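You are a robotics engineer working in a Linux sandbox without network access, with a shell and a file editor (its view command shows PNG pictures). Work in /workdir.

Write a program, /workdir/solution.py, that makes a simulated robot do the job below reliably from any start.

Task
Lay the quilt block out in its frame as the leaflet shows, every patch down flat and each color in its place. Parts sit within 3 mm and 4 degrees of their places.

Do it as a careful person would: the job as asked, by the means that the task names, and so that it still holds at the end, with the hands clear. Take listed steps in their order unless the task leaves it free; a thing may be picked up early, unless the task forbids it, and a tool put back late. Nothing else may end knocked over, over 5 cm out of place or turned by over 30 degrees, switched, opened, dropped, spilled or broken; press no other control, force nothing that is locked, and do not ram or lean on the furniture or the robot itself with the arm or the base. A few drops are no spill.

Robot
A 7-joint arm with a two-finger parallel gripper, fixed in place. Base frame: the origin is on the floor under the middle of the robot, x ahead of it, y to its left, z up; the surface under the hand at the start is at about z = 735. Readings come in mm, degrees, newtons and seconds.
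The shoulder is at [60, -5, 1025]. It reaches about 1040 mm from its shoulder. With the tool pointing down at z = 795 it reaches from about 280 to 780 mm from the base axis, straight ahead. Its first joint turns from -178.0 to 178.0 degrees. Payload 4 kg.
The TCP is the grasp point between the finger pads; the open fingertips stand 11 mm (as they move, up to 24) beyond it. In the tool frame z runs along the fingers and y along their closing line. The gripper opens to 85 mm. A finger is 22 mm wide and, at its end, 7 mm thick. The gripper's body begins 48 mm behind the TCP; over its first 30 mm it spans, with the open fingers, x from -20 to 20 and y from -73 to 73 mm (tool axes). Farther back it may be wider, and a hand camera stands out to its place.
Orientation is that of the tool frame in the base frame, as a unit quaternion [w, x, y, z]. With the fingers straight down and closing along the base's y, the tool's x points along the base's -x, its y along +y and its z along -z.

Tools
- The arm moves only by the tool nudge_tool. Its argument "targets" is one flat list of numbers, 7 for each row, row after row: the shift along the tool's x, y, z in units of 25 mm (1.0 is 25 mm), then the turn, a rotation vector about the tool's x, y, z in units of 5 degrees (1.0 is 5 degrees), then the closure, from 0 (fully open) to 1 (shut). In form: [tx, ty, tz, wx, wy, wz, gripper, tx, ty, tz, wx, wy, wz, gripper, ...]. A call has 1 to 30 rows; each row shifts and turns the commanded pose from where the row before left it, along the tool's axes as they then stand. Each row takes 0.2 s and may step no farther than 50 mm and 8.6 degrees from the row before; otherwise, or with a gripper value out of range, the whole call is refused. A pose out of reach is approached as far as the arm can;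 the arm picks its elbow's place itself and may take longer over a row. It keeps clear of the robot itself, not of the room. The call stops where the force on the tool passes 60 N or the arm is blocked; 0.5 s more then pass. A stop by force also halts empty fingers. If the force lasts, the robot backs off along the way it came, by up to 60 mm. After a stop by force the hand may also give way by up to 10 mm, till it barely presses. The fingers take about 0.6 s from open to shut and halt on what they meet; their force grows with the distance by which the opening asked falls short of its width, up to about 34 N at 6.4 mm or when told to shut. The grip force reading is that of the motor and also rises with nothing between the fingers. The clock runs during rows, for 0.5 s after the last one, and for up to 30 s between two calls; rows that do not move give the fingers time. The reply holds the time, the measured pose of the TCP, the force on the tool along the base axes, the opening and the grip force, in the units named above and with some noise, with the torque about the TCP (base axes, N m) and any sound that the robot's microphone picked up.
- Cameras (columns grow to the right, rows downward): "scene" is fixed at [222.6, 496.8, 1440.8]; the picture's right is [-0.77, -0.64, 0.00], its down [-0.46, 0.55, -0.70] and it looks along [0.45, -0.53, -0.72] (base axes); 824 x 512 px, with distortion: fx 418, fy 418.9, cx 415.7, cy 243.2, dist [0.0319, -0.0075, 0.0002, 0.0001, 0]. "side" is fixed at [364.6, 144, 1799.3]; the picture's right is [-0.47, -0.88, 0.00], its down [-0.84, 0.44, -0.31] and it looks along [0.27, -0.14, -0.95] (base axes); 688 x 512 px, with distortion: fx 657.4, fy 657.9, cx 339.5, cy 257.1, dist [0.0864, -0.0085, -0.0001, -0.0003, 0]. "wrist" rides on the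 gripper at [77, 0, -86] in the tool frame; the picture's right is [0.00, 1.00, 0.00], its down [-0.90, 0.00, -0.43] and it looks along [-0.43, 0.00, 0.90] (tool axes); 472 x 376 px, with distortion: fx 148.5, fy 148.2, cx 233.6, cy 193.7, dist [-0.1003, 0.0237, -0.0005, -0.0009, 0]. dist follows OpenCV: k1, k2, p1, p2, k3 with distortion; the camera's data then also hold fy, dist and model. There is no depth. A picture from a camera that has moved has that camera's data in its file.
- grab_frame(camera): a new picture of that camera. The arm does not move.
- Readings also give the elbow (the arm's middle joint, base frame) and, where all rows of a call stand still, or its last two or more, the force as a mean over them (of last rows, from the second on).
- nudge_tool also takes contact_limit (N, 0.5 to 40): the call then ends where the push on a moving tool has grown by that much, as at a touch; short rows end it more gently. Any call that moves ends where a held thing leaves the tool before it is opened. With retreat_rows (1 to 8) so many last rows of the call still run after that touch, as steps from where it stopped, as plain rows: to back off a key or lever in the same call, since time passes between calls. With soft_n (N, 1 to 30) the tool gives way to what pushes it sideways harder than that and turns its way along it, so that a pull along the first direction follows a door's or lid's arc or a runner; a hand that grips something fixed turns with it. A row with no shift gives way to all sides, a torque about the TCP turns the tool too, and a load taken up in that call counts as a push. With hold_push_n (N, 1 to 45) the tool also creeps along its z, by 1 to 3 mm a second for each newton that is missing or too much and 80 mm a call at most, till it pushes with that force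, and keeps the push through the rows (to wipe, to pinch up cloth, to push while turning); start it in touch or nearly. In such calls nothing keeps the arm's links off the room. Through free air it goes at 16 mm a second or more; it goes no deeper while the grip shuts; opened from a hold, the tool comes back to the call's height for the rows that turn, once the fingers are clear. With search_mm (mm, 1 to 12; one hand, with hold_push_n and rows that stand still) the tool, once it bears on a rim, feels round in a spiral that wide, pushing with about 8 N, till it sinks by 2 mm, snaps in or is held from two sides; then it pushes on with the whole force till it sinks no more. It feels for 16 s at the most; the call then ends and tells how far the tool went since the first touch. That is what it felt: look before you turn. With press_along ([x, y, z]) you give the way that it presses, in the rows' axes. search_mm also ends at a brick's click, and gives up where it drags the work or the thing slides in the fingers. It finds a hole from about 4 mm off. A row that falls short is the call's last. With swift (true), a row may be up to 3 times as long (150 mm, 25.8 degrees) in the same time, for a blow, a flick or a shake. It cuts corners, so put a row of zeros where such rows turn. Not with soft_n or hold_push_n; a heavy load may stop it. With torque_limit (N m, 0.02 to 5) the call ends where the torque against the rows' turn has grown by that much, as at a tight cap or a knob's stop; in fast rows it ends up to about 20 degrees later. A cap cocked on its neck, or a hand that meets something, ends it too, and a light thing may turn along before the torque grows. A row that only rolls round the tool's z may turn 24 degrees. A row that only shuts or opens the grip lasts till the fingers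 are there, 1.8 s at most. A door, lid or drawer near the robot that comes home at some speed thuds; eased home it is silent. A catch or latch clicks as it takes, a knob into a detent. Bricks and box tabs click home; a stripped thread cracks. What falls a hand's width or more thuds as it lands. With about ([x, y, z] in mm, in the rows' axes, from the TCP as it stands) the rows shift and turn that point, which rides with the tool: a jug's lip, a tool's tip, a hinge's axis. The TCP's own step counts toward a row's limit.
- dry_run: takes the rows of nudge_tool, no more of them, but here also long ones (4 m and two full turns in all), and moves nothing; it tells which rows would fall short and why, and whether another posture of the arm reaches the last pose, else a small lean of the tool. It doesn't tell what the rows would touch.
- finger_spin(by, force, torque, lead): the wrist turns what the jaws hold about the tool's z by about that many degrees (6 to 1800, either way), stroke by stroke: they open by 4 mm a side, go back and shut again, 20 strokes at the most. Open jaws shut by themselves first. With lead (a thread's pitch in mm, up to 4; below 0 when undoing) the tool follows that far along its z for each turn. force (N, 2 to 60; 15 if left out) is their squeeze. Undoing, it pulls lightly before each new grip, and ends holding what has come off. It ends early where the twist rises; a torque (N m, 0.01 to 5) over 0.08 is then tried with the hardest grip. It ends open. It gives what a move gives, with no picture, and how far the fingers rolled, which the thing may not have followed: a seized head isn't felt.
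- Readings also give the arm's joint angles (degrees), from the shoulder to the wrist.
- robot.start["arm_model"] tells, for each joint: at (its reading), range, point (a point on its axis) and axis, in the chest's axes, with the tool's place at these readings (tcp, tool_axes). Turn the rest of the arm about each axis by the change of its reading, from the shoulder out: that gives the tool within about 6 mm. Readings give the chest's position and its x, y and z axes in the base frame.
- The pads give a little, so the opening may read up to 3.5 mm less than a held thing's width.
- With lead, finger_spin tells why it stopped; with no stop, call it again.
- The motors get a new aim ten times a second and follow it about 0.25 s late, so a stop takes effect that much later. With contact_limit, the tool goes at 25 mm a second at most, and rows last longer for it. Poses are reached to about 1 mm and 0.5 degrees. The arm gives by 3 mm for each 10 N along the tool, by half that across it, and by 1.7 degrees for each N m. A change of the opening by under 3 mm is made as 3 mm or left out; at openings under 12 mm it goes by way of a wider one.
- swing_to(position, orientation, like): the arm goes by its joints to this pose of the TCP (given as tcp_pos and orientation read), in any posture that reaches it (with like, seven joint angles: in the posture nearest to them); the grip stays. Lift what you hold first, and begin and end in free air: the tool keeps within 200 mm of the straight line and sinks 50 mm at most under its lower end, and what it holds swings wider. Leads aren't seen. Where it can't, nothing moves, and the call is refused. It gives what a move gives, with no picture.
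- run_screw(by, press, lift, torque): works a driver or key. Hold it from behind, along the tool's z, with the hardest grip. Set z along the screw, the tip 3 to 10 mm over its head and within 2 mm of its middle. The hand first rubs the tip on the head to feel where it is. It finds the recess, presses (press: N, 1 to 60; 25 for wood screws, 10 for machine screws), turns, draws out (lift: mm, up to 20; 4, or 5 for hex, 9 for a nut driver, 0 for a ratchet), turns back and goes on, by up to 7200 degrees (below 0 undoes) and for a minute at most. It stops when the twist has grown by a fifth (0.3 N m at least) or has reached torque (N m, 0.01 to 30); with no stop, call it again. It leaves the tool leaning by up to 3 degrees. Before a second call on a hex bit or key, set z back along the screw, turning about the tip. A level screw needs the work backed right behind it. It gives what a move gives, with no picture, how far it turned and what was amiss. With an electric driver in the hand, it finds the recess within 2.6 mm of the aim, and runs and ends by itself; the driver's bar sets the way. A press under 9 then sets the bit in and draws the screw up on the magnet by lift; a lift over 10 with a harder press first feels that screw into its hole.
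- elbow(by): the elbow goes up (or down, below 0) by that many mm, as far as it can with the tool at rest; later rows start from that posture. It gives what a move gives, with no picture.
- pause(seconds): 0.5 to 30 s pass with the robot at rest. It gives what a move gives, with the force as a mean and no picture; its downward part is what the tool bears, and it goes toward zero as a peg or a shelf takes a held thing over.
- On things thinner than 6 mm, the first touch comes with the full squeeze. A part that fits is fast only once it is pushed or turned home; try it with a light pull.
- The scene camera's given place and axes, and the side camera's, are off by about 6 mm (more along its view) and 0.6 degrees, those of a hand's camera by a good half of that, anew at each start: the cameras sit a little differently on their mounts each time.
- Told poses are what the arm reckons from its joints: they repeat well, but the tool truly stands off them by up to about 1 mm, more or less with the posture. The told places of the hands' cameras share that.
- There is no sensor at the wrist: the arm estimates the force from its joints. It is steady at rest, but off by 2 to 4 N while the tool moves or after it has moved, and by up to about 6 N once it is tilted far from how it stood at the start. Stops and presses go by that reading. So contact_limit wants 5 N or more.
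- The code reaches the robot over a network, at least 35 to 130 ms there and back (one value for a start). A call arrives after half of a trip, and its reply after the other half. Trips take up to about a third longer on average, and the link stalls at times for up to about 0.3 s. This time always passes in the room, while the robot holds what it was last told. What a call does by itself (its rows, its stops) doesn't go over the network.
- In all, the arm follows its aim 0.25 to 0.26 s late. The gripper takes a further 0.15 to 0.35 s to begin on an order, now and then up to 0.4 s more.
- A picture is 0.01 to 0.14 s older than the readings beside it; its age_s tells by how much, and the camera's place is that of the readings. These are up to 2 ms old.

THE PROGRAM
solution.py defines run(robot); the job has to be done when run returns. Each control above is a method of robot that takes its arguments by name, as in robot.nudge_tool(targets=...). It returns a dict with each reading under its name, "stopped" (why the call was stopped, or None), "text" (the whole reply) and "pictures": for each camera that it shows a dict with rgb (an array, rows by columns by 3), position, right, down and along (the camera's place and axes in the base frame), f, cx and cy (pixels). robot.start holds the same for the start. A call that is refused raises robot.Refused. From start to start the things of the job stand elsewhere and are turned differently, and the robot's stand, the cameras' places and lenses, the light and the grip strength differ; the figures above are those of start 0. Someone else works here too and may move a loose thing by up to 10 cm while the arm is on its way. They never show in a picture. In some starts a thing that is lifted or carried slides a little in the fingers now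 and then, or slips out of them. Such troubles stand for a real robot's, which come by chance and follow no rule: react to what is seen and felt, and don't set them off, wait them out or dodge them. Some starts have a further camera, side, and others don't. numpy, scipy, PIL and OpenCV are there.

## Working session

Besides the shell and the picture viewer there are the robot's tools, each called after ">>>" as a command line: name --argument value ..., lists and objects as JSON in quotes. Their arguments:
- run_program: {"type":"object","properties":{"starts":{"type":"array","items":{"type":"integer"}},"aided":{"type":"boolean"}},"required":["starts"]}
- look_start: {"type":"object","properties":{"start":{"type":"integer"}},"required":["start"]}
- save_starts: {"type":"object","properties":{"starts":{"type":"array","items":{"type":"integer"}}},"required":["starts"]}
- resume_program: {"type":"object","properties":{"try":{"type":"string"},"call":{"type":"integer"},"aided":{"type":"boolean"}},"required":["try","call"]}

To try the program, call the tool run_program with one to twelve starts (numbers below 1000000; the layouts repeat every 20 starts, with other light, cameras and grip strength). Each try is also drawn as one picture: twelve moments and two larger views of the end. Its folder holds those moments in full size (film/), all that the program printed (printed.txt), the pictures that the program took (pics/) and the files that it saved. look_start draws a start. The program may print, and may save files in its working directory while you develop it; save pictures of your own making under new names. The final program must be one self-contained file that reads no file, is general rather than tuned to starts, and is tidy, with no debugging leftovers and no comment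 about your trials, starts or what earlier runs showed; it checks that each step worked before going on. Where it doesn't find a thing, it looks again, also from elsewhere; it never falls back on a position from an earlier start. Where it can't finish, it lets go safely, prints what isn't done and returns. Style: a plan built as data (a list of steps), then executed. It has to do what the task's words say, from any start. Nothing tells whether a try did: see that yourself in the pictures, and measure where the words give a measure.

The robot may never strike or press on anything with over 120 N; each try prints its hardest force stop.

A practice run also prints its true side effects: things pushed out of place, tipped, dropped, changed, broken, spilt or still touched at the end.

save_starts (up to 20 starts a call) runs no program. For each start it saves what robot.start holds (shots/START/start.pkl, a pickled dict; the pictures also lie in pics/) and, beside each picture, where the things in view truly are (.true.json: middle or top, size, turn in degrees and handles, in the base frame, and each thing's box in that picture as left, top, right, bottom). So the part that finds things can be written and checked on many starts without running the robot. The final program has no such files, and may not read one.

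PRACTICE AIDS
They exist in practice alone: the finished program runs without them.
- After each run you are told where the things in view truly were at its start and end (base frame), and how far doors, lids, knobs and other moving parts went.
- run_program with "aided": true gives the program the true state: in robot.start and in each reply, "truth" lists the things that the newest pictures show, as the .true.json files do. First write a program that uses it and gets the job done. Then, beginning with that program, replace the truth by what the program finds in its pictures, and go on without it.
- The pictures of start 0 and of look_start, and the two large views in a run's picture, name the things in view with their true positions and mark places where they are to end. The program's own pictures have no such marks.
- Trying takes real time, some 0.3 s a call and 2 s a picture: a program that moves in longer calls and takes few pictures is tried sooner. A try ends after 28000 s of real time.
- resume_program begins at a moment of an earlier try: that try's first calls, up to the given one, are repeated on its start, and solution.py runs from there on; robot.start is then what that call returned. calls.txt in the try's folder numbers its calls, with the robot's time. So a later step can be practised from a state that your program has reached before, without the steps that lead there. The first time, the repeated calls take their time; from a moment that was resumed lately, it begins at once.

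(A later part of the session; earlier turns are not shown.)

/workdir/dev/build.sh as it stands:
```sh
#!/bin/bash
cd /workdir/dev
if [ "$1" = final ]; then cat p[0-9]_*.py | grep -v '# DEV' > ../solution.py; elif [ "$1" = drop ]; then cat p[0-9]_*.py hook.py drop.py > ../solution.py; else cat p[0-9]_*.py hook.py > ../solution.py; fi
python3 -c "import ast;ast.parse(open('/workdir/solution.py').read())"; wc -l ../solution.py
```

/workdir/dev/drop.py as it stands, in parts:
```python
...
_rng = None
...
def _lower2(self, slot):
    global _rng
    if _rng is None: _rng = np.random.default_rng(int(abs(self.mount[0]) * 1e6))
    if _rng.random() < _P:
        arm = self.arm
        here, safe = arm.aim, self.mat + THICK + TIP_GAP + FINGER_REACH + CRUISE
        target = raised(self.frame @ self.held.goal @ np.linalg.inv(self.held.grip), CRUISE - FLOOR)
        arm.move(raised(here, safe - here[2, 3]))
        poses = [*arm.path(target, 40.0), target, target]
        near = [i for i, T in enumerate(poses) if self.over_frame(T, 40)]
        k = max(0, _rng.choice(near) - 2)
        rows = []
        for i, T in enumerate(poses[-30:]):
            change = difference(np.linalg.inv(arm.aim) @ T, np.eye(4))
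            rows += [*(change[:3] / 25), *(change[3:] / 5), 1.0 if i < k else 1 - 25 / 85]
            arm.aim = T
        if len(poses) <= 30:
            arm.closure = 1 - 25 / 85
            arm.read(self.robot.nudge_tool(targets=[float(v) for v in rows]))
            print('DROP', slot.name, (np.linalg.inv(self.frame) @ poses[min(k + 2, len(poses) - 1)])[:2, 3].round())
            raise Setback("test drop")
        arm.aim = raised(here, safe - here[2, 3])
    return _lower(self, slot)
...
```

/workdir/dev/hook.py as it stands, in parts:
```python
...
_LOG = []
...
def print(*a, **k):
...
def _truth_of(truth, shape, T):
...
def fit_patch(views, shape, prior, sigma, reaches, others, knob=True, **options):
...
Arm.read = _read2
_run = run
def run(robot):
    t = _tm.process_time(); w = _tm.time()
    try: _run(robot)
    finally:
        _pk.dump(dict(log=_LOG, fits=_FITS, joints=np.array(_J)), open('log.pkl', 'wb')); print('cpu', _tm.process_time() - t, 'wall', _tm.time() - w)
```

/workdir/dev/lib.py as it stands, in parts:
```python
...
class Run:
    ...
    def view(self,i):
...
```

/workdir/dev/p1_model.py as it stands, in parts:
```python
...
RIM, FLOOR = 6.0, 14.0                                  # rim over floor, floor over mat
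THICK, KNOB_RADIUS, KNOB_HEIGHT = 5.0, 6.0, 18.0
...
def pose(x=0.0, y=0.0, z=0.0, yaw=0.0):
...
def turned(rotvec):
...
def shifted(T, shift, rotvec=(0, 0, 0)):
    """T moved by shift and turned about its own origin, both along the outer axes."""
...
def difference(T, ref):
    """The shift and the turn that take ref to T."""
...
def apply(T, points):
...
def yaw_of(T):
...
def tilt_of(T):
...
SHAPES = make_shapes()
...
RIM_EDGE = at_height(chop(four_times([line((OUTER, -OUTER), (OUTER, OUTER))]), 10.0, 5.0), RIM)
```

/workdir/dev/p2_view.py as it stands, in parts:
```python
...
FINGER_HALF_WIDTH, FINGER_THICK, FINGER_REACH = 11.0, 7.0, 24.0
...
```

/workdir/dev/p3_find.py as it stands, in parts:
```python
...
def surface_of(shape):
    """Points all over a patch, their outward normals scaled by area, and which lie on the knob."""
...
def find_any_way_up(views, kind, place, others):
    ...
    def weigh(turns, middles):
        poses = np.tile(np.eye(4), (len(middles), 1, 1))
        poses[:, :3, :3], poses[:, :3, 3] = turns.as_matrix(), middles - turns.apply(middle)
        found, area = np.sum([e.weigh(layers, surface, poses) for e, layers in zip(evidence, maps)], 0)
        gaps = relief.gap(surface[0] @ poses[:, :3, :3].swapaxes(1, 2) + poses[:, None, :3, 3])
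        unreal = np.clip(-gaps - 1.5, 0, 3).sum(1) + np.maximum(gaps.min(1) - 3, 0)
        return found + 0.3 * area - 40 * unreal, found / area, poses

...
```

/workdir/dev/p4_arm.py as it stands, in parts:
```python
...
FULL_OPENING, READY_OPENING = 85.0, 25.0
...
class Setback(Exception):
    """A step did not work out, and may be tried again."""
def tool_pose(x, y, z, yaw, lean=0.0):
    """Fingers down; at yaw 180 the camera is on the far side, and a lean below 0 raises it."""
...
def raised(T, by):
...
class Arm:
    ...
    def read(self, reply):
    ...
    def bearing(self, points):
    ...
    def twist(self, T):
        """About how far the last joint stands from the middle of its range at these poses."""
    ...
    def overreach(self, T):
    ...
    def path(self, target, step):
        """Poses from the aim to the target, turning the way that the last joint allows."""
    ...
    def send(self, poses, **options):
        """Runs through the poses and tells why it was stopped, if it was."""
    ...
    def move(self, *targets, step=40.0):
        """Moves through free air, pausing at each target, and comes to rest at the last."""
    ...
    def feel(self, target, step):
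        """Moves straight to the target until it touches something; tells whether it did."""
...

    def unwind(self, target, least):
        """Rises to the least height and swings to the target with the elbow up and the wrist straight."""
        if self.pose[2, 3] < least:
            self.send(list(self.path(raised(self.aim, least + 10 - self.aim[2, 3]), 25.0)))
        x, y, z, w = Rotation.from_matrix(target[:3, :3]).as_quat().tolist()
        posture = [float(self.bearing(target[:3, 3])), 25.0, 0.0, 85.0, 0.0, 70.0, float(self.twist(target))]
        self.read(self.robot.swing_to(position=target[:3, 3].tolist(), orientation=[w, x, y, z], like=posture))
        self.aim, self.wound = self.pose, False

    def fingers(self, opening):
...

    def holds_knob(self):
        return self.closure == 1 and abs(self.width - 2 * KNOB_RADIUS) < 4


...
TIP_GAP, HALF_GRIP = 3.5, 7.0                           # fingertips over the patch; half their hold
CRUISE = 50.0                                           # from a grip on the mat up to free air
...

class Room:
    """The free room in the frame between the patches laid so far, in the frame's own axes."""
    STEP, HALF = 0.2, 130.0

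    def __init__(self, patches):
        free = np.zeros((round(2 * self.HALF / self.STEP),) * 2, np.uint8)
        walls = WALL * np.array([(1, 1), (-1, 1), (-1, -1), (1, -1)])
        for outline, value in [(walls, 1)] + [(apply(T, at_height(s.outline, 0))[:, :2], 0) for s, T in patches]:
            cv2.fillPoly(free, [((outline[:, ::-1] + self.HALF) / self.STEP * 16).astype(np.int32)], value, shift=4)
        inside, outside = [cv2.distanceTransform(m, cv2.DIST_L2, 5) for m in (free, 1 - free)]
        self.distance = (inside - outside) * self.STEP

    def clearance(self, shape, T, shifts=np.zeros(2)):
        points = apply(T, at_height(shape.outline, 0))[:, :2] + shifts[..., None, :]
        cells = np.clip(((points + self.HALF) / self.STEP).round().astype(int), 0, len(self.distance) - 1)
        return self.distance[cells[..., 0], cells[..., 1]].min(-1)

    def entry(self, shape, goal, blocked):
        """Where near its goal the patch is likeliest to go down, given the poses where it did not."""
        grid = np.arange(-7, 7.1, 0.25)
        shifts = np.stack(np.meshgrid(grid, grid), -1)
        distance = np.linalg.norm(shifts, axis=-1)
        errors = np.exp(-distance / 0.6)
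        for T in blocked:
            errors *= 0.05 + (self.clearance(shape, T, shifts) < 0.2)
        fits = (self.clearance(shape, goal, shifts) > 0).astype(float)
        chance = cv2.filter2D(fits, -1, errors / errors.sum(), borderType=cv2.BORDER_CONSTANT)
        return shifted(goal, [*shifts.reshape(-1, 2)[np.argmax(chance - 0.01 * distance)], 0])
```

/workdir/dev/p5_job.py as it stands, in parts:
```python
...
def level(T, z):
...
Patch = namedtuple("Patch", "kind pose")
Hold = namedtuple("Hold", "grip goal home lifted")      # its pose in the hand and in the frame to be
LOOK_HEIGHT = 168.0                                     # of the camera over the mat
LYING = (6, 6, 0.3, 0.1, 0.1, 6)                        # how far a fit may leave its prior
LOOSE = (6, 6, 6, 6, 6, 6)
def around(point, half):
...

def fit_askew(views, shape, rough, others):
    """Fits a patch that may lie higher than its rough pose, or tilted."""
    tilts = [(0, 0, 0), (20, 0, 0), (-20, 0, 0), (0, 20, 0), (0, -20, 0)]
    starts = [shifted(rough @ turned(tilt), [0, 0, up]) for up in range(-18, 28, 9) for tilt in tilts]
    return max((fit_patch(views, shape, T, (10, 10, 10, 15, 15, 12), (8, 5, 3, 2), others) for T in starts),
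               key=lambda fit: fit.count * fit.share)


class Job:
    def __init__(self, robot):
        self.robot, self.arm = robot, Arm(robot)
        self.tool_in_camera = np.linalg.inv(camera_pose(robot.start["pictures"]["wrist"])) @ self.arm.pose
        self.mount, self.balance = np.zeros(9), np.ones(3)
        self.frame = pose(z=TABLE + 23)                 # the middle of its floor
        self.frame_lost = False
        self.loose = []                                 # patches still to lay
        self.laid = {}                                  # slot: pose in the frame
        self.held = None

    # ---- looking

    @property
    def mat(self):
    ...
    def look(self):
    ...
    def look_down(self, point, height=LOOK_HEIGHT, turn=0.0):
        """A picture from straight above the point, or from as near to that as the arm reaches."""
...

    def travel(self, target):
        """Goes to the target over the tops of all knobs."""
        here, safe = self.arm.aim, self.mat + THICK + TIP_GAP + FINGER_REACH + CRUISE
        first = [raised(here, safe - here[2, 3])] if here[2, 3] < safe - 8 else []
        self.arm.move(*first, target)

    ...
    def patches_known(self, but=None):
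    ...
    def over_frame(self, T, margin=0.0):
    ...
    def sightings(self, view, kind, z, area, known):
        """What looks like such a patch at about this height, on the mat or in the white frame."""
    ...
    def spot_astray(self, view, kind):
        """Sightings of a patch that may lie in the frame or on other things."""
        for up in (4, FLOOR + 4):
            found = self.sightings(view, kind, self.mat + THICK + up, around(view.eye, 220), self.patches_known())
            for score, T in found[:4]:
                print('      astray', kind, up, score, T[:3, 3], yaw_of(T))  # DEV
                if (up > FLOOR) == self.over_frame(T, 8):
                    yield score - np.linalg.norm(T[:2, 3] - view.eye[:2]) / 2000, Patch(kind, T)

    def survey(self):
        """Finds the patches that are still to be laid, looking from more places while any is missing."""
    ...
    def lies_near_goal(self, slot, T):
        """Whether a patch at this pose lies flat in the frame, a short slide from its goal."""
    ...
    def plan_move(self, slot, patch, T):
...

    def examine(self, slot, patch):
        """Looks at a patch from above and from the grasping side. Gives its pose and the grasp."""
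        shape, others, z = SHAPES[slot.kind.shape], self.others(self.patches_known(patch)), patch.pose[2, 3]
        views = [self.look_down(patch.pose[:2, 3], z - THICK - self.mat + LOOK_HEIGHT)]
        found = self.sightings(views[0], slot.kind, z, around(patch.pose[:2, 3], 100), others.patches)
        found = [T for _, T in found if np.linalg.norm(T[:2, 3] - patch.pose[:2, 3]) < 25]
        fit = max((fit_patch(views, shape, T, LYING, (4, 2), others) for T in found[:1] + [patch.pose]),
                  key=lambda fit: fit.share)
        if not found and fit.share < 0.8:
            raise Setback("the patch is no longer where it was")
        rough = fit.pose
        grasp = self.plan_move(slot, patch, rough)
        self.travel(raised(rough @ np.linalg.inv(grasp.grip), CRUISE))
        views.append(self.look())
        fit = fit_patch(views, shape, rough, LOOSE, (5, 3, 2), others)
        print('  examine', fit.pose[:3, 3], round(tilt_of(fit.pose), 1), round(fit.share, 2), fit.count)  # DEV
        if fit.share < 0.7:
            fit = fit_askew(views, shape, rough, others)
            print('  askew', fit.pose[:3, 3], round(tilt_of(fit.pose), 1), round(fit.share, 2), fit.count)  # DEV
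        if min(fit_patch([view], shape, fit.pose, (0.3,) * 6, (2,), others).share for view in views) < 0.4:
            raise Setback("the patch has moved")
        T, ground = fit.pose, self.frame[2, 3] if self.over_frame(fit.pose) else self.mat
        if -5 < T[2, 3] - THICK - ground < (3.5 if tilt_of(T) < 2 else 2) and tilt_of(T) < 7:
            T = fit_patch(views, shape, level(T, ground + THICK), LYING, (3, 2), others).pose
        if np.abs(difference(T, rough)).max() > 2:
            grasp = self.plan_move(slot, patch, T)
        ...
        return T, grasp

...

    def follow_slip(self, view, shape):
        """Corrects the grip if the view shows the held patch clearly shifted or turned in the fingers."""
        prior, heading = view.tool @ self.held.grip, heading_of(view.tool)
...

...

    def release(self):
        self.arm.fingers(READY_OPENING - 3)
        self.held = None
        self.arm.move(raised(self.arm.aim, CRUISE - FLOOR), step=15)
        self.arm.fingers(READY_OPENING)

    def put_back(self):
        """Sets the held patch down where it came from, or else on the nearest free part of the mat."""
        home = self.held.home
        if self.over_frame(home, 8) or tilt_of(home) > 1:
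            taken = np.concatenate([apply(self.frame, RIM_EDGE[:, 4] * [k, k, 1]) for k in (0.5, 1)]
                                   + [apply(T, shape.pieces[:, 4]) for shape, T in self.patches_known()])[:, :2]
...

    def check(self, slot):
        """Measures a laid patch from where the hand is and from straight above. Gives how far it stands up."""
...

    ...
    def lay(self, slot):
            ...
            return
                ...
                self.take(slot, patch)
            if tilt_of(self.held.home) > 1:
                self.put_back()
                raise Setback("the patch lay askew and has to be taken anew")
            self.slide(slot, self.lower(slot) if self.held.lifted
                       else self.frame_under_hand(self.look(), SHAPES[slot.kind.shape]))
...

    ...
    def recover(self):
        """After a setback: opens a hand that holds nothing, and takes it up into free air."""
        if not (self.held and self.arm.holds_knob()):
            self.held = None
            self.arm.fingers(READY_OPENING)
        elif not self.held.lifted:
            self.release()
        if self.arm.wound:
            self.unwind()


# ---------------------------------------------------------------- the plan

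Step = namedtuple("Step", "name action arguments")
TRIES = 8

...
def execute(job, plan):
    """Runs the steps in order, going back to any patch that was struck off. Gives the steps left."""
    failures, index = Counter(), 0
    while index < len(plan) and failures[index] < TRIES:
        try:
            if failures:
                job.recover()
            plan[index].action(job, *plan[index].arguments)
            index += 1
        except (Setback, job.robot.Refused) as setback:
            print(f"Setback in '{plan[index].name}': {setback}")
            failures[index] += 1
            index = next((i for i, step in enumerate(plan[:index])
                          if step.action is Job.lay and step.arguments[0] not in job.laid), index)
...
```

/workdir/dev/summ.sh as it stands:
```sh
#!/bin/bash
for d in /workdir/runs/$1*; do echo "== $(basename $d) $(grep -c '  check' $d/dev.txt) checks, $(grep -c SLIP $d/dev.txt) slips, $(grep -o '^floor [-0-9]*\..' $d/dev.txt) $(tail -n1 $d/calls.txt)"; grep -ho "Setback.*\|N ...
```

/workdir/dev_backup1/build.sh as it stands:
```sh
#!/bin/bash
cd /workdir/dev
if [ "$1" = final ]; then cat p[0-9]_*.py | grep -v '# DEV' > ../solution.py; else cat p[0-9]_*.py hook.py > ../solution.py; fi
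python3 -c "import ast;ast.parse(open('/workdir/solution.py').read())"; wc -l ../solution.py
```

View /workdir/v/a.png

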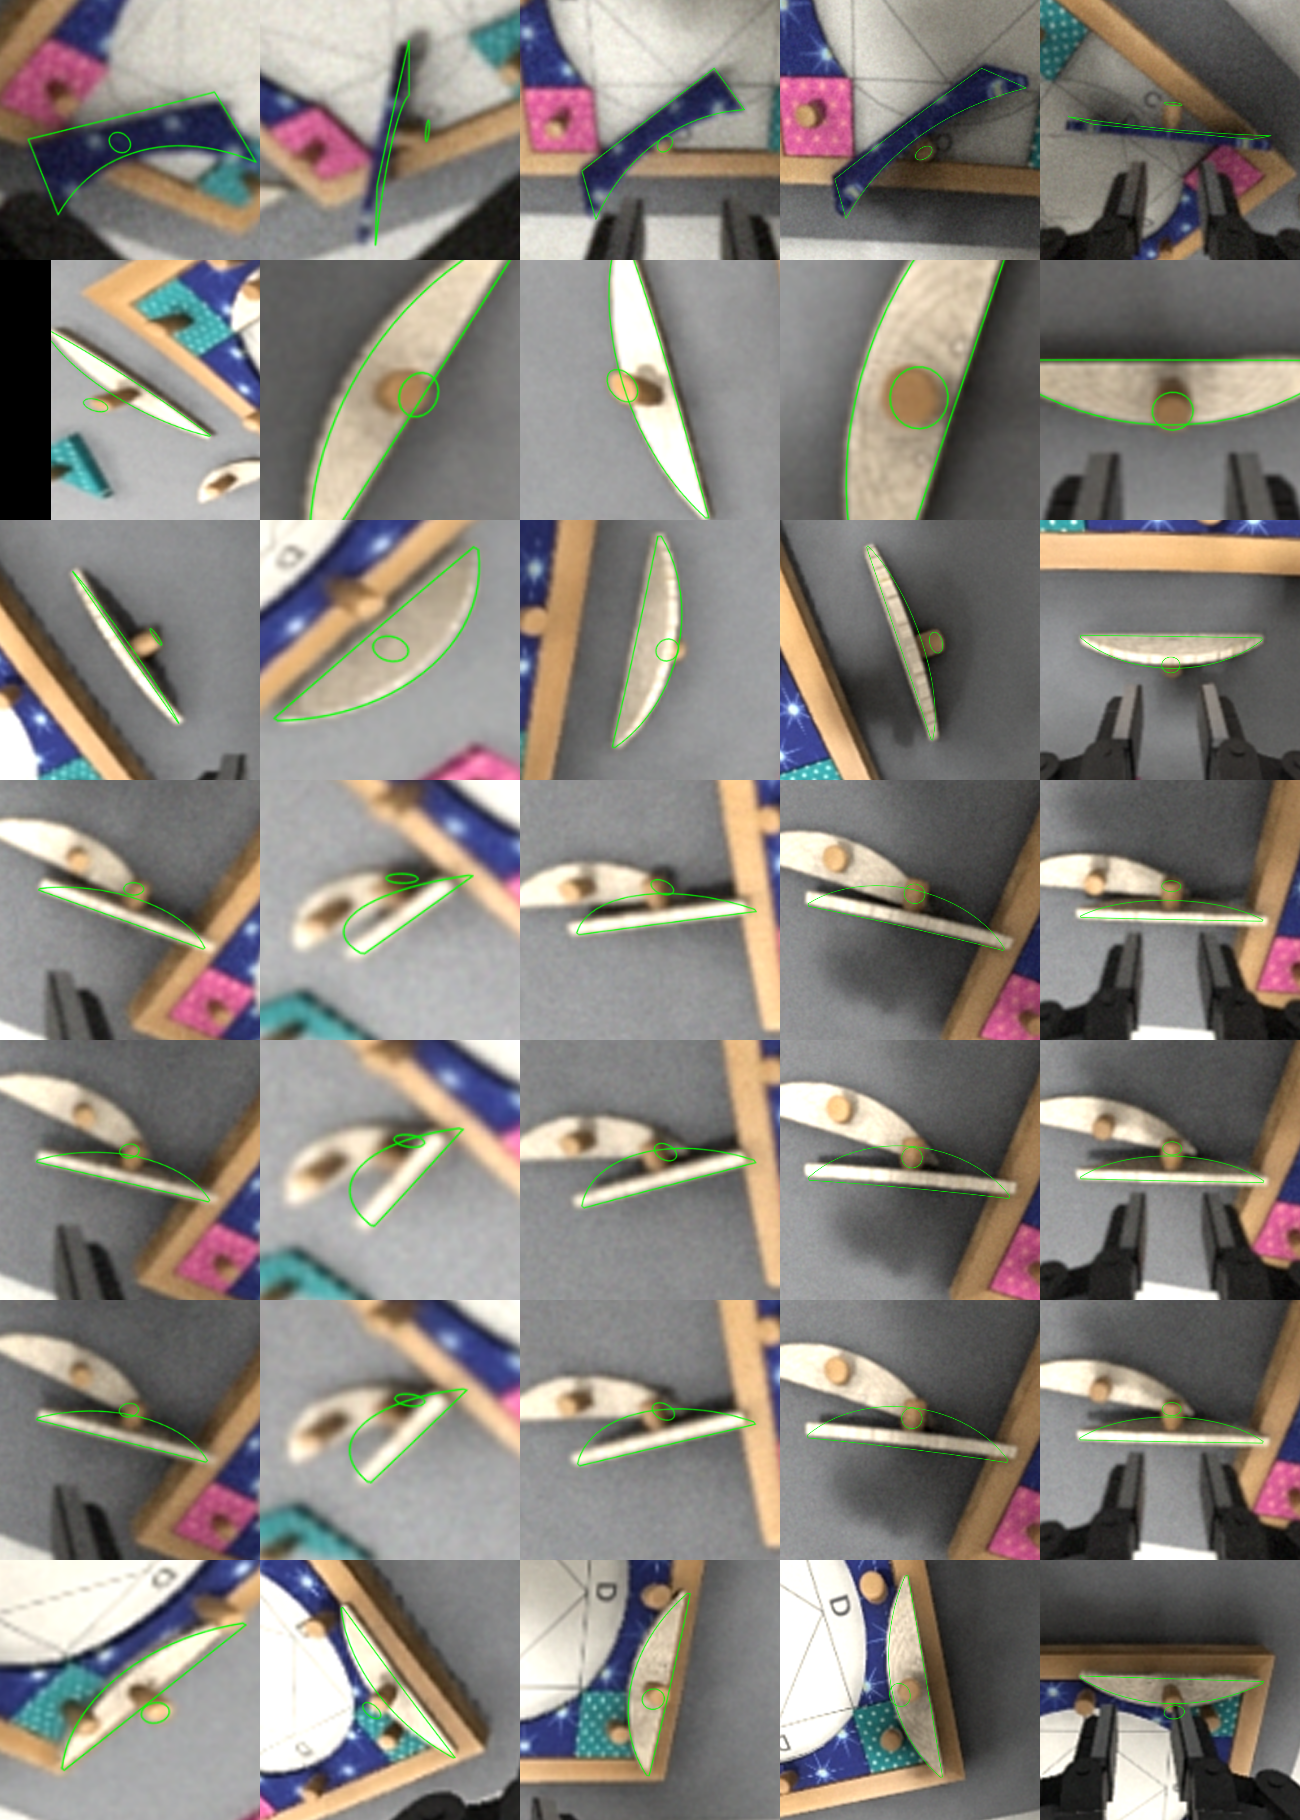

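```bash
cd /workdir/dev; cp -r /workdir/dev /workdir/dev_backup2; python3 - <<'E'
def sub(f,a,b):
    s=open(f).read(); assert s.count(a)==1,(f,a,s.count(a)); open(f,'w').write(s.replace(a,b))
def between(f,a,b,new):
    s=open(f).read(); i=s.index(a); j=s.index(b,i); open(f,'w').write(s[:i]+new+s[j:])
sub('p3_find.py','found + 0.3 * area - 40','found + 0.15 * area - 40')
sub('p4_arm.py','''    def holds_knob(self):
        return self.closure == 1 and abs(self.width - 2 * KNOB_RADIUS) < 4
''','''    def holds(self):
        return self.closure == 1 and self.width > THICK - 2
''')
sub('p4_arm.py','''class Room:
''','''def plan_righting(arm, shape, T):
    """How to help up a patch that has tipped over.

    Gives the tool's pose and opening for the grasp, and its turn from the plain downward pose
    for letting go, so that the patch falls knob up or at least comes to lie better."""
    back = pose(z=-FINGER_REACH)
    if tilt_of(T) > 130:
        across = shape.outline[np.abs(shape.outline[:, 1]) < FINGER_HALF_WIDTH, 0]
        tip = apply(T, np.array([(across.min() + across.max()) / 2, 0, 3]))
        tools = [tool_pose(*tip, yaw_of(T) + turn) @ back for turn in (90, -90)]
        return min(tools, key=lambda tool: abs(arm.twist(tool))), min(np.ptp(across) + 18, FULL_OPENING), [32, 0, 0]
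    yaw, overhang = np.degrees(np.arctan2(T[1, 2], T[0, 2])), np.clip(tilt_of(T) - 90, -25, 22)
    tip = apply(T, np.array([0, 0, FINGER_HALF_WIDTH + TIP_GAP + 0.2 * abs(tilt_of(T) - 90 - overhang)]))
    tool = tool_pose(*tip, yaw + 180, overhang) @ back @ pose(z=4)
    if abs(arm.twist(tool)) < 160 and arm.overreach(raised(tool, CRUISE)) < 0:
        return tool, READY_OPENING + 3, [0, -45, 0]
    return tool_pose(*tip, yaw, -overhang) @ back @ pose(z=4), READY_OPENING + 3, [0, 0, 90]


class Room:
''')
between('p5_job.py','def fit_askew','class Job:','')
sub('p5_job.py','''Hold = namedtuple("Hold", "grip goal home lifted")      # its pose in the hand and in the frame to be
''','''Hold = namedtuple("Hold", "grip goal home lifted")      # its pose in the hand, in the frame, on the mat
''')
sub('p5_job.py','''        self.held = None

    # ---- looking
''','''        self.held = None
        self.mistaken = []                              # places where a patch seemed to be, and was not

    # ---- looking
''')
sub('p5_job.py','''                if (up > FLOOR) == self.over_frame(T, 8):
                    yield score - np.linalg.norm(T[:2, 3] - view.eye[:2]) / 2000, Patch(kind, T)
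''','''                if (up > FLOOR) == self.over_frame(T, 8):
                    doubt = sum(np.linalg.norm(T[:2, 3] - place[:2]) < 25 for place in self.mistaken)
                    yield score * 0.6 ** doubt - np.linalg.norm(T[:2, 3] - view.eye[:2]) / 2000, Patch(kind, T)
''')
between('p5_job.py','    def examine(self','    def follow_slip','''    def lying_flat(self, views, shape, fit, others):
        """The pose of a patch if this fit has it flat on the mat or the frame's floor, else None."""
        T, ground = fit.pose, self.frame[2, 3] if self.over_frame(fit.pose) else self.mat
        if fit.share > 0.7 and tilt_of(T) < 6 and -5 < T[2, 3] - THICK - ground < (3.5 if tilt_of(T) < 2 else 2):
            return fit_patch(views, shape, level(T, ground + THICK), LYING, (3, 2), others).pose
        return None

    def examine(self, slot, patch):
        """Looks at a patch from above and from the grasping side. Gives its pose and the grasp if it lies flat."""
        shape, others, z = SHAPES[slot.kind.shape], self.others(self.patches_known(patch)), patch.pose[2, 3]
        views = [self.look_down(patch.pose[:2, 3], z - THICK - self.mat + LOOK_HEIGHT)]
        found = self.sightings(views[0], slot.kind, z, around(patch.pose[:2, 3], 100), others.patches)
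        found = [T for _, T in found if np.linalg.norm(T[:2, 3] - patch.pose[:2, 3]) < 25]
        rough = max((fit_patch(views, shape, T, LYING, (4, 2), others) for T in found[:1] + [patch.pose]),
                    key=lambda fit: fit.share)
        print('  above', len(found), round(rough.share, 2))  # DEV
        if rough.share < (0.5 if found else 0.8):
            return None, None
        grasp = self.plan_move(slot, patch, rough.pose)
        self.travel(raised(rough.pose @ np.linalg.inv(grasp.grip), CRUISE))
        views.append(self.look())
        fit = fit_patch(views, shape, rough.pose, LOOSE, (5, 3, 2), others)
        print('  examine', fit.pose[:3, 3], round(tilt_of(fit.pose), 1), round(fit.share, 2), fit.count)  # DEV
        T = self.lying_flat(views, shape, fit, others)
        if T is None or min(fit_patch([view], shape, fit.pose, (0.3,) * 6, (2,), others).share for view in views) < 0.4:
            return None, None
        if np.abs(difference(T, rough.pose)).max() > 2:
            grasp = self.plan_move(slot, patch, T)
        print('  grasp', round(grasp.cost, 1), 'lean', round(180 - tilt_of(grasp.grip)), 'twist', self.arm.twist(self.arm.aim).round(), 'at', T[:3, 3], 'from above', difference(T, rough.pose))  # DEV
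        return T, grasp

    def study(self, patch):
        """Looks at a patch from all round. Gives its pose, whichever way up it lies."""
        shape, others, place = SHAPES[patch.kind.shape], self.others(self.patches_known()), patch.pose[:3, 3]
        far, side = np.clip(self.frame[0, 3] + 140 - place[0], 0, 100), 90 if place[1] < 0 else -90
        views = [self.look_down(place[:2] + shift, 195, turn) for shift, turn in
                 (((0, 100), 0), ((0, 0), 0), ((0, -100), 0), ((-100, 0), side), ((far, 0), side))]
        T, quality = find_any_way_up(views, patch.kind, place, others)
        print('  study', T[:3, 3], 'tilt', round(tilt_of(T)), 'quality', round(quality, 2))  # DEV
        if quality < 0.15:
            self.mistaken.append(place)
            raise Setback("the patch is no longer where it was")
        if tilt_of(T) < 50:
            fit = fit_patch(views, shape, T, (3, 3, 3, 6, 6, 4), (4, 3, 2), others)
            print('  refined', fit.pose[:3, 3], 'tilt', round(tilt_of(fit.pose)), round(fit.share, 2))  # DEV
            T = fit.pose if fit.share > 0.6 else T
        return T

    # ---- moving a patch

    def grip(self, tool, way, T, slack=0.0):
        """Comes to the tool's pose along that way and shuts the fingers. Gives the patch's pose in the hand."""
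        self.arm.move(shifted(tool, -24 * way))
        if self.arm.feel(tool, 4.0) and np.linalg.norm(difference(self.arm.pose, tool)[:3]) > slack:
            raise Setback("the fingers met something on their way down")
        self.arm.fingers(0)
        print('  width', self.arm.width, difference(self.arm.pose, tool))  # DEV
        if not self.arm.holds():
            raise Setback("the fingers did not find the patch")
        return np.linalg.inv(self.arm.pose) @ T

    def take(self, slot, patch):
        """Grips a patch that lies flat by its knob; any other is first laid flat on the mat."""
        T, grasp = self.examine(slot, patch)
        if T is None:
            self.rescue(slot, patch._replace(pose=self.study(patch)))
            raise Setback("the patch did not lie flat and has to be taken anew")
        grip = self.grip(T @ np.linalg.inv(grasp.grip), -T[:3, 2], T)
        grip[1, 3] = 0.0
        if abs(self.arm.width - 2 * KNOB_RADIUS) > 4:
            raise Setback("the fingers did not find the knob")
        self.held = Hold(grip, np.linalg.inv(self.frame) @ grasp.goal, None if self.over_frame(T, 8) else T,
                         not all(self.lies_near_goal(slot, seen) for seen in (T, patch.pose)))

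    def rescue(self, slot, patch):
        """Moves a patch that lies askew or has tipped over to a free part of the mat, and helps it up."""
        shape, T, home = SHAPES[patch.kind.shape], patch.pose, None
        if tilt_of(T) < 50:
            tool, way = T @ np.linalg.inv(self.plan_move(slot, patch, T).grip), -T[:3, 2]
        else:
            tool, opening, turn = plan_righting(self.arm, shape, T)
            way, spot = tool[:3, 2], self.free_spot(T)
            home = tool_pose(0, 0, 0, self.arm.bearing(spot) + 180) @ turned(turn) @ np.linalg.inv(tool) @ T
            home[:3, 3] = [*spot, self.mat - (surface_of(shape)[0] @ home[2, :3]).min()]
            self.arm.fingers(opening)
            print('  righting', turn, opening, 'twist', self.arm.twist(tool), 'to tilt', tilt_of(home), spot)  # DEV
        above = shifted(tool, -24 * way)
        self.travel(raised(above, CRUISE - 10))
        self.held = Hold(self.grip(tool, way, T, 4.0), None, home, True)
        self.arm.move(raised(self.arm.aim, CRUISE + 20), step=15)
        self.put_back(CRUISE + 25)

''')
between('p5_job.py','    def put_back(self','    def check(self','''    def free_spot(self, near):
        """A roomy place on the mat, not far from that pose."""
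        taken = np.concatenate([apply(self.frame, RIM_EDGE[:, 4] * [k, k, 1]) for k in (0.5, 1)]
                               + [apply(T, shape.pieces[:, 4]) for shape, T in self.patches_known()])[:, :2]
        spots = self.frame[:2, 3] + np.mgrid[-90:71:10, -380:381:10].reshape(2, -1).T
        room = np.linalg.norm(spots[:, None] - taken, axis=-1).min(1)
        return spots[np.argmax(np.minimum(room, 80) - 0.01 * np.linalg.norm(spots - near[:2, 3], axis=1))]

    def put_back(self, height=CRUISE):
        """Sets the held patch down at its place on the mat, or else on the nearest free part of it."""
        here, home = self.arm.aim @ self.held.grip, self.held.home
        if home is None:
            home = pose(*self.free_spot(here), self.mat + THICK, yaw_of(here))
        tool = home @ np.linalg.inv(self.held.grip)
        self.travel(raised(tool, height))
        self.arm.move(raised(tool, 25))
        self.arm.feel(raised(tool, -5), 2.0)
        self.release()

''')
sub('p5_job.py','''            if tilt_of(self.held.home) > 1:
                self.put_back()
                raise Setback("the patch lay askew and has to be taken anew")
''','')
sub('p5_job.py','''        if not (self.held and self.arm.holds_knob()):
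            self.held = None
            self.arm.fingers(READY_OPENING)
        elif not self.held.lifted:
            self.release()
        if self.arm.wound:
            self.unwind()
''','''        if not (self.held and self.arm.holds()):
            self.held = None
            self.arm.fingers(max(READY_OPENING, self.arm.width))
            self.arm.send(list(self.arm.path(self.in_free_air(self.arm.aim), 25.0)))
            self.arm.fingers(READY_OPENING)
        elif not self.held.lifted:
            self.release()
        if self.arm.wound:
            self.unwind()
        if self.held and self.held.goal is None:
            self.put_back(CRUISE + 25)
''')
sub('p5_job.py','''        """After a setback: opens a hand that holds nothing, and takes it up into free air."""''','''        """After a setback: lets go of all but a patch on its way to the frame, and frees the arm."""''')
between('p5_job.py','    def travel(self','    def unwind(','''    def in_free_air(self, tool):
        """That pose, raised as far as it takes to carry a patch over the tops of all knobs."""
        return raised(tool, max(0.0, self.mat + THICK + TIP_GAP + FINGER_REACH + CRUISE - tool[2, 3]))

    def travel(self, target):
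        above = self.in_free_air(self.arm.aim)
        self.arm.move(*([above] if above[2, 3] > self.arm.aim[2, 3] + 8 else []), target)

''')
sub('p5_job.py','''        self.arm.fingers(READY_OPENING - 3)
''','''        self.arm.fingers(self.arm.width + 10)
''')
sub('p5_job.py','TRIES = 8','TRIES = 10')
sub('drop.py','if _rng.random() < _P:',"if _rng.random() < {'curve': 0.6, 'arch': 0.4}.get(slot.kind.shape, 0.2):")
sub('hook.py',"""_run = run
""","""_faw = find_any_way_up
_STUDY = []
def find_any_way_up(views, kind, place, others):
    r = _faw(views, kind, place, others)
    ids = [[i for i, e in enumerate(_LOG) if e['pic'] is v.picture][0] for v in views]
    _STUDY.append(dict(ids=ids, kind=tuple(kind), place=place, frame=others.frame, others=[(s.name, T) for s, T in others.patches], result=r))
    truth = [t for i in ids for t in _LOG[i]['truth'] or []]
    print('  TRUE study', _truth_of(truth, SHAPES[kind.shape], r[0]))
    return r
_run = run
""")
sub('hook.py','fits=_FITS,','fits=_FITS, study=_STUDY,')
s=open('summ.sh').read().replace('DROP.*\\|ODD.*','TRUE study.*\\| study .*\\|refined.*\\|righting.*'); open('summ.sh','w').write(s)
E
python3 - <<'E'
import sys; sys.path.insert(0,'/workdir/dev')
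from lib import *
class A(Arm):
    def __init__(s): s.shoulder=np.array([60,0,1025.]); s.stretch=720; s.hand=290
arm=A()
for tilt,yaw in ((104,30),(90,-100),(104,175),(160,20),(70,0)):
    T=pose(600,100,755,yaw)@turned([0,tilt,0])
    tool,op,turn=plan_righting(arm,SHAPES['curve'],T)
    home=tool_pose(0,0,0,180)@turned(turn)@np.linalg.inv(tool)@T
    out=tool_pose(0,0,0,180)@turned(turn)
    print(tilt,yaw,'tip in patch',apply(np.linalg.inv(T)@tool,np.array([0,0,24.])),'z in patch',(np.linalg.inv(T)@tool)[:3,2],op,turn,'-> tilt',round(tilt_of(home)),'camera',apply(out,np.array([77,0,-110.])))
E
```

```text
104 30 tip in patch [ 4.  -0.  14.5] z in patch [ 1. -0.  0.] 28.0 [0, -45, 0] -> tilt 135 camera [132.23  -0.    23.33]
90 -100 tip in patch [ 4.  -0.  14.5] z in patch [ 1. -0.  0.] 28.0 [0, -45, 0] -> tilt 135 camera [132.23  -0.    23.33]
104 175 tip in patch [ 4.  -0.  14.5] z in patch [ 1.  0. -0.] 28.0 [0, 0, 90] -> tilt 90 camera [  0. -77. 110.]
160 20 tip in patch [1. 0. 3.] z in patch [0.34 0.   0.94] 40.5 [32, 0, 0] -> tilt 128 camera [ 77.   -58.29  93.29]
70 0 tip in patch [ 4.  -0.  14.5] z in patch [ 1. -0. -0.] 28.0 [0, -45, 0] -> tilt 135 camera [132.23  -0.    23.33]
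```

```bash
cd /workdir/dev; cat > ed.py <<'E'
def sub(f,a,b):
    s=open(f).read(); assert s.count(a)==1,(f,a,s.count(a)); open(f,'w').write(s.replace(a,b))
def between(f,a,b,new):
    s=open(f).read(); i=s.index(a); j=s.index(b,i); open(f,'w').write(s[:i]+new+s[j:])
E
python3 - <<'E'
from ed import *
sub('p4_arm.py','[0, -45, 0]','[0, 45, 0]')
between('p5_job.py','    def release(self','    def free_spot','''    def release(self):
        """Opens the fingers, no wider than needed, and takes them up into free air."""
        if self.arm.closure == 1:
            self.arm.fingers(min(self.arm.width + 10, FULL_OPENING))
        self.held = None
        if self.arm.wound:
            self.unwind()
        self.arm.move(self.in_free_air(self.arm.aim), step=15)
        self.arm.fingers(READY_OPENING)

''')
between('p5_job.py','        if not (self.held and self.arm.holds()):','\n\n# ---------------------------------------------------------------- the plan','''        if not (self.held and self.held.lifted and self.arm.holds()):
            self.release()
        if self.arm.wound:
            self.unwind()
        if self.held and self.held.goal is None:
            self.put_back(CRUISE + 25)
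''')
sub('p5_job.py','''    failures, index = Counter(), 0
''','''    failures, index, upset = Counter(), 0, False
''')
sub('p5_job.py','''            if failures:
                job.recover()
            plan[index].action(job, *plan[index].arguments)
            index += 1
''','''            if upset:
                job.recover()
            plan[index].action(job, *plan[index].arguments)
            index, upset = index + 1, False
''')
sub('p5_job.py','''            failures[index] += 1
''','''            failures[index], upset = failures[index] + 1, True
''')
E
python3 -m pyflakes --version 2>/dev/null; ./build.sh drop
```

```text
1557 ../solution.py
```

>>> run_program --starts '[8,20,21,23,27,29]' --aided true

```text
start 8: the program ran to its end; ended at 805 s after 452 calls; force stops 0; side effects: none; picture: runs/011_start8/film.png
truly, at the start (base frame, mm): block frame middle [630.0, 0.0, 754.0], turned -90.0 degrees; large square patch middle [742.0, -360.0, 755.0], turned -86.0 degrees; triangle patch middle [656.0, 315.0, 755.0], turned 2.0 degrees; cream curve patch middle [596.0, 215.0, 755.0], turned -92.0 degrees; navy arch patch middle [745.0, 215.0, 755.0], turned -88.0 degrees; corner square patch middle [750.0, 335.0, 755.0], turned -85.0 degrees; triangle patch middle [535.0, -339.0, 755.0], turned -2.0 degrees; cream curve patch middle [531.0, 215.0, 755.0], turned -87.0 degrees; navy arch patch middle [670.0, 216.0, 755.0], turned -93.0 degrees; corner square patch middle [640.0, -325.0, 755.0], turned -94.0 degrees; triangle patch middle [536.0, 340.0, 755.0], turned -93.0 degrees; cream curve patch middle [596.0, -215.0, 755.0], turned -88.0 degrees; navy arch patch middle [745.0, -215.0, 755.0], turned -92.0 degrees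; corner square patch middle [680.0, 395.0, 755.0], turned -96.0 degrees; triangle patch middle [534.0, -390.0, 755.0], turned -178.0 degrees; cream curve patch middle [531.0, -215.0, 755.0], turned -93.0 degrees
truly, at the end (base frame, mm): block frame middle [630.0, 0.0, 754.0], turned -90.0 degrees; large square patch middle [742.0, -360.0, 755.0], turned -86.0 degrees; triangle patch middle [607.0, 349.0, 755.0], turned 2.0 degrees; cream curve patch middle [674.0, 113.0, 773.0], turned -75.0 degrees; navy arch patch middle [711.0, 0.0, 769.0], turned -90.0 degrees; corner square patch middle [550.0, 80.0, 769.0], turned -90.0 degrees; triangle patch middle [535.0, -339.0, 755.0], turned -2.0 degrees; cream curve patch middle [691.0, 171.0, 762.0], turned -103.0 degrees; navy arch patch middle [629.0, -82.0, 769.0], turned 180.0 degrees; corner square patch middle [550.0, -80.0, 769.0], turned -90.0 degrees; triangle patch middle [536.0, 340.0, 755.0], turned -93.0 degrees; cream curve patch middle [596.0, -215.0, 755.0], turned -88.0 degrees; navy arch patch middle [630.0, 81.0, 769.0], turned 0.0 degrees; corner square patch middle [709.0, -80.0, 769.0], turned 180.0 degrees; triangle patch middle [534.0, -390.0, 755.0], turned -178.0 degrees; cream curve patch middle [604.0, -140.0, 770.0], turned -74.0 degrees
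Not done: lay the far cream curve
cpu 109.411953206 wall 607.2023332118988

start 20: the program ran to its end; ended at 1080 s after 610 calls; force stops 0; side effects: none; picture: runs/011_start20/film.png
truly, at the start (base frame, mm): block frame middle [630.0, 0.0, 754.0], turned -90.0 degrees; large square patch middle [742.0, -360.0, 755.0], turned -86.0 degrees; triangle patch middle [656.0, 316.0, 755.0], turned 2.0 degrees; cream curve patch middle [596.0, 215.0, 755.0], turned -92.0 degrees; navy arch patch middle [745.0, 215.0, 755.0], turned -88.0 degrees; corner square patch middle [750.0, 335.0, 755.0], turned -85.0 degrees; triangle patch middle [535.0, -339.0, 755.0], turned -2.0 degrees; cream curve patch middle [531.0, 215.0, 755.0], turned -87.0 degrees; navy arch patch middle [670.0, 216.0, 755.0], turned -93.0 degrees; corner square patch middle [640.0, -325.0, 755.0], turned -94.0 degrees; triangle patch middle [536.0, 340.0, 755.0], turned -93.0 degrees; cream curve patch middle [596.0, -215.0, 755.0], turned -88.0 degrees; navy arch patch middle [745.0, -214.0, 755.0], turned -92.0 degrees; corner square patch middle [680.0, 395.0, 755.0], turned -96.0 degrees; triangle patch middle [534.0, -390.0, 755.0], turned -178.0 degrees; cream curve patch middle [531.0, -215.0, 755.0], turned -93.0 degrees
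truly, at the end (base frame, mm): block frame middle [630.0, 1.0, 754.0], turned -90.0 degrees; large square patch middle [742.0, -360.0, 755.0], turned -86.0 degrees; triangle patch middle [656.0, 316.0, 755.0], turned 2.0 degrees; cream curve patch middle [596.0, 215.0, 755.0], turned -92.0 degrees; navy arch patch middle [550.0, 0.0, 769.0], turned 89.0 degrees; corner square patch middle [710.0, -80.0, 769.0], turned -90.0 degrees; triangle patch middle [535.0, -339.0, 755.0], turned -2.0 degrees; cream curve patch middle [687.0, -1.0, 773.0], turned -90.0 degrees; navy arch patch middle [630.0, -81.0, 769.0], turned 180.0 degrees; corner square patch middle [710.0, 80.0, 769.0], turned -90.0 degrees; triangle patch middle [536.0, 340.0, 755.0], turned -93.0 degrees; cream curve patch middle [596.0, -215.0, 755.0], turned -88.0 degrees; navy arch patch middle [712.0, 0.0, 769.0], turned -90.0 degrees; corner square patch middle [551.0, 81.0, 769.0], turned -90.0 degrees; triangle patch middle [534.0, -390.0, 755.0], turned -178.0 degrees; cream curve patch middle [531.0, -215.0, 755.0], turned -93.0 degrees
Not done: lay the far cream curve
cpu 178.713438303 wall 816.8949720859528

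start 21: the program ran to its end; ended at 1126 s after 604 calls; force stops 0; side effects: none; picture: runs/011_start21/film.png
truly, at the start (base frame, mm): block frame middle [630.0, 0.0, 754.0], turned -90.0 degrees; large square patch middle [742.0, -360.0, 755.0], turned -86.0 degrees; triangle patch middle [656.0, 316.0, 755.0], turned 2.0 degrees; cream curve patch middle [596.0, 215.0, 755.0], turned -92.0 degrees; navy arch patch middle [745.0, 215.0, 755.0], turned -88.0 degrees; corner square patch middle [750.0, 335.0, 755.0], turned -85.0 degrees; triangle patch middle [535.0, -339.0, 755.0], turned -2.0 degrees; cream curve patch middle [531.0, 215.0, 755.0], turned -87.0 degrees; navy arch patch middle [670.0, 216.0, 755.0], turned -93.0 degrees; corner square patch middle [640.0, -325.0, 755.0], turned -94.0 degrees; triangle patch middle [536.0, 340.0, 755.0], turned -93.0 degrees; cream curve patch middle [596.0, -215.0, 755.0], turned -88.0 degrees; navy arch patch middle [745.0, -214.0, 755.0], turned -92.0 degrees; corner square patch middle [680.0, 395.0, 755.0], turned -96.0 degrees; triangle patch middle [534.0, -390.0, 755.0], turned -178.0 degrees; cream curve patch middle [531.0, -215.0, 755.0], turned -93.0 degrees
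truly, at the end (base frame, mm): block frame middle [631.0, 0.0, 754.0], turned -90.0 degrees; large square patch middle [742.0, -360.0, 755.0], turned -86.0 degrees; triangle patch middle [656.0, 316.0, 755.0], turned 2.0 degrees; cream curve patch middle [596.0, 215.0, 755.0], turned -92.0 degrees; navy arch patch middle [549.0, 0.0, 769.0], turned 90.0 degrees; corner square patch middle [551.0, 80.0, 769.0], turned -90.0 degrees; triangle patch middle [535.0, -339.0, 755.0], turned -2.0 degrees; cream curve patch middle [700.0, 0.0, 769.0], turned -90.0 degrees; navy arch patch middle [630.0, -81.0, 769.0], turned -180.0 degrees; corner square patch middle [551.0, -80.0, 769.0], turned -90.0 degrees; triangle patch middle [536.0, 340.0, 755.0], turned -93.0 degrees; cream curve patch middle [596.0, -215.0, 755.0], turned -88.0 degrees; navy arch patch middle [712.0, 0.0, 769.0], turned -90.0 degrees; corner square patch middle [710.0, -79.0, 769.0], turned 180.0 degrees; triangle patch middle [534.0, -390.0, 755.0], turned -178.0 degrees; cream curve patch middle [631.0, 47.0, 768.0], turned -1.0 degrees
Not done: lay the left cream curve
cpu 222.939691231 wall 912.1217160224915

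start 23: the program ran to its end; ended at 1406 s after 786 calls; force stops 0; side effects: none; picture: runs/011_start23/film.png
truly, at the start (base frame, mm): block frame middle [630.0, 0.0, 754.0], turned -90.0 degrees; large square patch middle [742.0, -360.0, 755.0], turned -86.0 degrees; triangle patch middle [656.0, 316.0, 755.0], turned 2.0 degrees; cream curve patch middle [596.0, 215.0, 755.0], turned -92.0 degrees; navy arch patch middle [745.0, 215.0, 755.0], turned -88.0 degrees; corner square patch middle [750.0, 335.0, 755.0], turned -85.0 degrees; triangle patch middle [535.0, -339.0, 755.0], turned -2.0 degrees; cream curve patch middle [531.0, 215.0, 755.0], turned -87.0 degrees; navy arch patch middle [670.0, 216.0, 755.0], turned -93.0 degrees; corner square patch middle [640.0, -325.0, 755.0], turned -94.0 degrees; triangle patch middle [536.0, 340.0, 755.0], turned -93.0 degrees; cream curve patch middle [596.0, -215.0, 755.0], turned -88.0 degrees; navy arch patch middle [745.0, -214.0, 755.0], turned -92.0 degrees; corner square patch middle [680.0, 395.0, 755.0], turned -96.0 degrees; triangle patch middle [534.0, -390.0, 755.0], turned -178.0 degrees; cream curve patch middle [531.0, -215.0, 755.0], turned -93.0 degrees
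truly, at the end (base frame, mm): block frame middle [684.0, -22.0, 754.0], turned -90.0 degrees; large square patch middle [742.0, -360.0, 755.0], turned -86.0 degrees; triangle patch middle [656.0, 316.0, 755.0], turned 2.0 degrees; cream curve patch middle [686.0, 151.0, 753.0], turned -129.0 degrees; navy arch patch middle [684.0, -104.0, 769.0], turned 180.0 degrees; corner square patch middle [605.0, 58.0, 769.0], turned -90.0 degrees; triangle patch middle [535.0, -339.0, 755.0], turned -2.0 degrees; cream curve patch middle [684.0, 47.0, 769.0], turned 0.0 degrees; navy arch patch middle [603.0, -22.0, 769.0], turned 90.0 degrees; corner square patch middle [765.0, 57.0, 769.0], turned -90.0 degrees; triangle patch middle [536.0, 340.0, 755.0], turned -93.0 degrees; cream curve patch middle [615.0, -22.0, 769.0], turned 90.0 degrees; navy arch patch middle [766.0, -23.0, 769.0], turned -90.0 degrees; corner square patch middle [764.0, -103.0, 769.0], turned 180.0 degrees; triangle patch middle [534.0, -390.0, 755.0], turned -178.0 degrees; cream curve patch middle [754.0, -23.0, 769.0], turned -90.0 degrees
Not done: lay the right cream curve
cpu 207.33488358600002 wall 1073.2911455631256

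start 27: the program ran to its end; ended at 793 s after 485 calls; force stops 0; side effects: none; picture: runs/011_start27/film.png
truly, at the start (base frame, mm): block frame middle [627.0, -4.0, 754.0], turned -89.0 degrees; large square patch middle [748.0, -361.0, 755.0], turned -85.0 degrees; triangle patch middle [645.0, 312.0, 755.0], turned 3.0 degrees; cream curve patch middle [588.0, 210.0, 755.0], turned -91.0 degrees; navy arch patch middle [737.0, 214.0, 755.0], turned -87.0 degrees; corner square patch middle [739.0, 334.0, 755.0], turned -84.0 degrees; triangle patch middle [541.0, -345.0, 755.0], turned -1.0 degrees; cream curve patch middle [523.0, 209.0, 755.0], turned -86.0 degrees; navy arch patch middle [662.0, 213.0, 755.0], turned -92.0 degrees; corner square patch middle [645.0, -329.0, 755.0], turned -93.0 degrees; triangle patch middle [525.0, 334.0, 755.0], turned -92.0 degrees; cream curve patch middle [598.0, -220.0, 755.0], turned -87.0 degrees; navy arch patch middle [747.0, -216.0, 755.0], turned -91.0 degrees; corner square patch middle [667.0, 392.0, 755.0], turned -95.0 degrees; triangle patch middle [541.0, -396.0, 755.0], turned -177.0 degrees; cream curve patch middle [533.0, -221.0, 755.0], turned -92.0 degrees
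truly, at the end (base frame, mm): block frame middle [627.0, -4.0, 754.0], turned -89.0 degrees; large square patch middle [628.0, -4.0, 769.0], turned -43.0 degrees; triangle patch middle [597.0, 25.0, 769.0], turned 92.0 degrees; cream curve patch middle [629.0, -73.0, 769.0], turned -179.0 degrees; navy arch patch middle [625.0, 78.0, 769.0], turned 1.0 degrees; corner square patch middle [546.0, 74.0, 769.0], turned -89.0 degrees; triangle patch middle [657.0, 26.0, 769.0], turned 1.0 degrees; cream curve patch middle [697.0, -2.0, 769.0], turned -89.0 degrees; navy arch patch middle [629.0, -86.0, 769.0], turned -179.0 degrees; corner square patch middle [705.0, 78.0, 769.0], turned -89.0 degrees; triangle patch middle [658.0, -33.0, 769.0], turned -89.0 degrees; cream curve patch middle [626.0, 65.0, 769.0], turned 2.0 degrees; navy arch patch middle [709.0, -2.0, 769.0], turned -89.0 degrees; corner square patch middle [709.0, -82.0, 769.0], turned -179.0 degrees; triangle patch middle [599.0, -34.0, 769.0], turned -179.0 degrees; cream curve patch middle [558.0, -5.0, 769.0], turned 92.0 degrees
The quilt block is laid out.
cpu 52.170291854 wall 588.1360423564911

start 29: the program ran to its end; ended at 1340 s after 739 calls; force stops 0; side effects: none; picture: runs/011_start29/film.png
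truly, at the start (base frame, mm): block frame middle [630.0, 0.0, 754.0], turned -90.0 degrees; large square patch middle [742.0, -360.0, 755.0], turned -86.0 degrees; triangle patch middle [656.0, 316.0, 755.0], turned 2.0 degrees; cream curve patch middle [596.0, 215.0, 755.0], turned -92.0 degrees; navy arch patch middle [745.0, 215.0, 755.0], turned -88.0 degrees; corner square patch middle [750.0, 335.0, 755.0], turned -85.0 degrees; triangle patch middle [535.0, -339.0, 755.0], turned -2.0 degrees; cream curve patch middle [531.0, 215.0, 755.0], turned -87.0 degrees; navy arch patch middle [670.0, 216.0, 755.0], turned -93.0 degrees; corner square patch middle [640.0, -325.0, 755.0], turned -94.0 degrees; triangle patch middle [536.0, 340.0, 755.0], turned -93.0 degrees; cream curve patch middle [596.0, -215.0, 755.0], turned -88.0 degrees; navy arch patch middle [745.0, -214.0, 755.0], turned -92.0 degrees; corner square patch middle [680.0, 395.0, 755.0], turned -96.0 degrees; triangle patch middle [534.0, -390.0, 755.0], turned -178.0 degrees; cream curve patch middle [531.0, -215.0, 755.0], turned -93.0 degrees
truly, at the end (base frame, mm): block frame middle [633.0, 1.0, 754.0], turned -90.0 degrees; large square patch middle [742.0, -360.0, 755.0], turned -86.0 degrees; triangle patch middle [656.0, 316.0, 755.0], turned 2.0 degrees; cream curve patch middle [596.0, 215.0, 755.0], turned -92.0 degrees; navy arch patch middle [715.0, 1.0, 769.0], turned -90.0 degrees; corner square patch middle [554.0, 81.0, 769.0], turned -91.0 degrees; triangle patch middle [535.0, -339.0, 755.0], turned -2.0 degrees; cream curve patch middle [635.0, 41.0, 769.0], turned 6.0 degrees; navy arch patch middle [633.0, -80.0, 769.0], turned 180.0 degrees; corner square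 patch middle [553.0, -78.0, 769.0], turned -90.0 degrees; triangle patch middle [536.0, 340.0, 755.0], turned -93.0 degrees; cream curve patch middle [625.0, -197.0, 755.0], turned 71.0 degrees; navy arch patch middle [552.0, 2.0, 769.0], turned 90.0 degrees; corner square patch middle [713.0, -79.0, 769.0], turned -90.0 degrees; triangle patch middle [534.0, -390.0, 755.0], turned -178.0 degrees; cream curve patch middle [702.0, 2.0, 769.0], turned -91.0 degrees
Not done: lay the left cream curve
cpu 214.490668408 wall 1079.0576117038727
```

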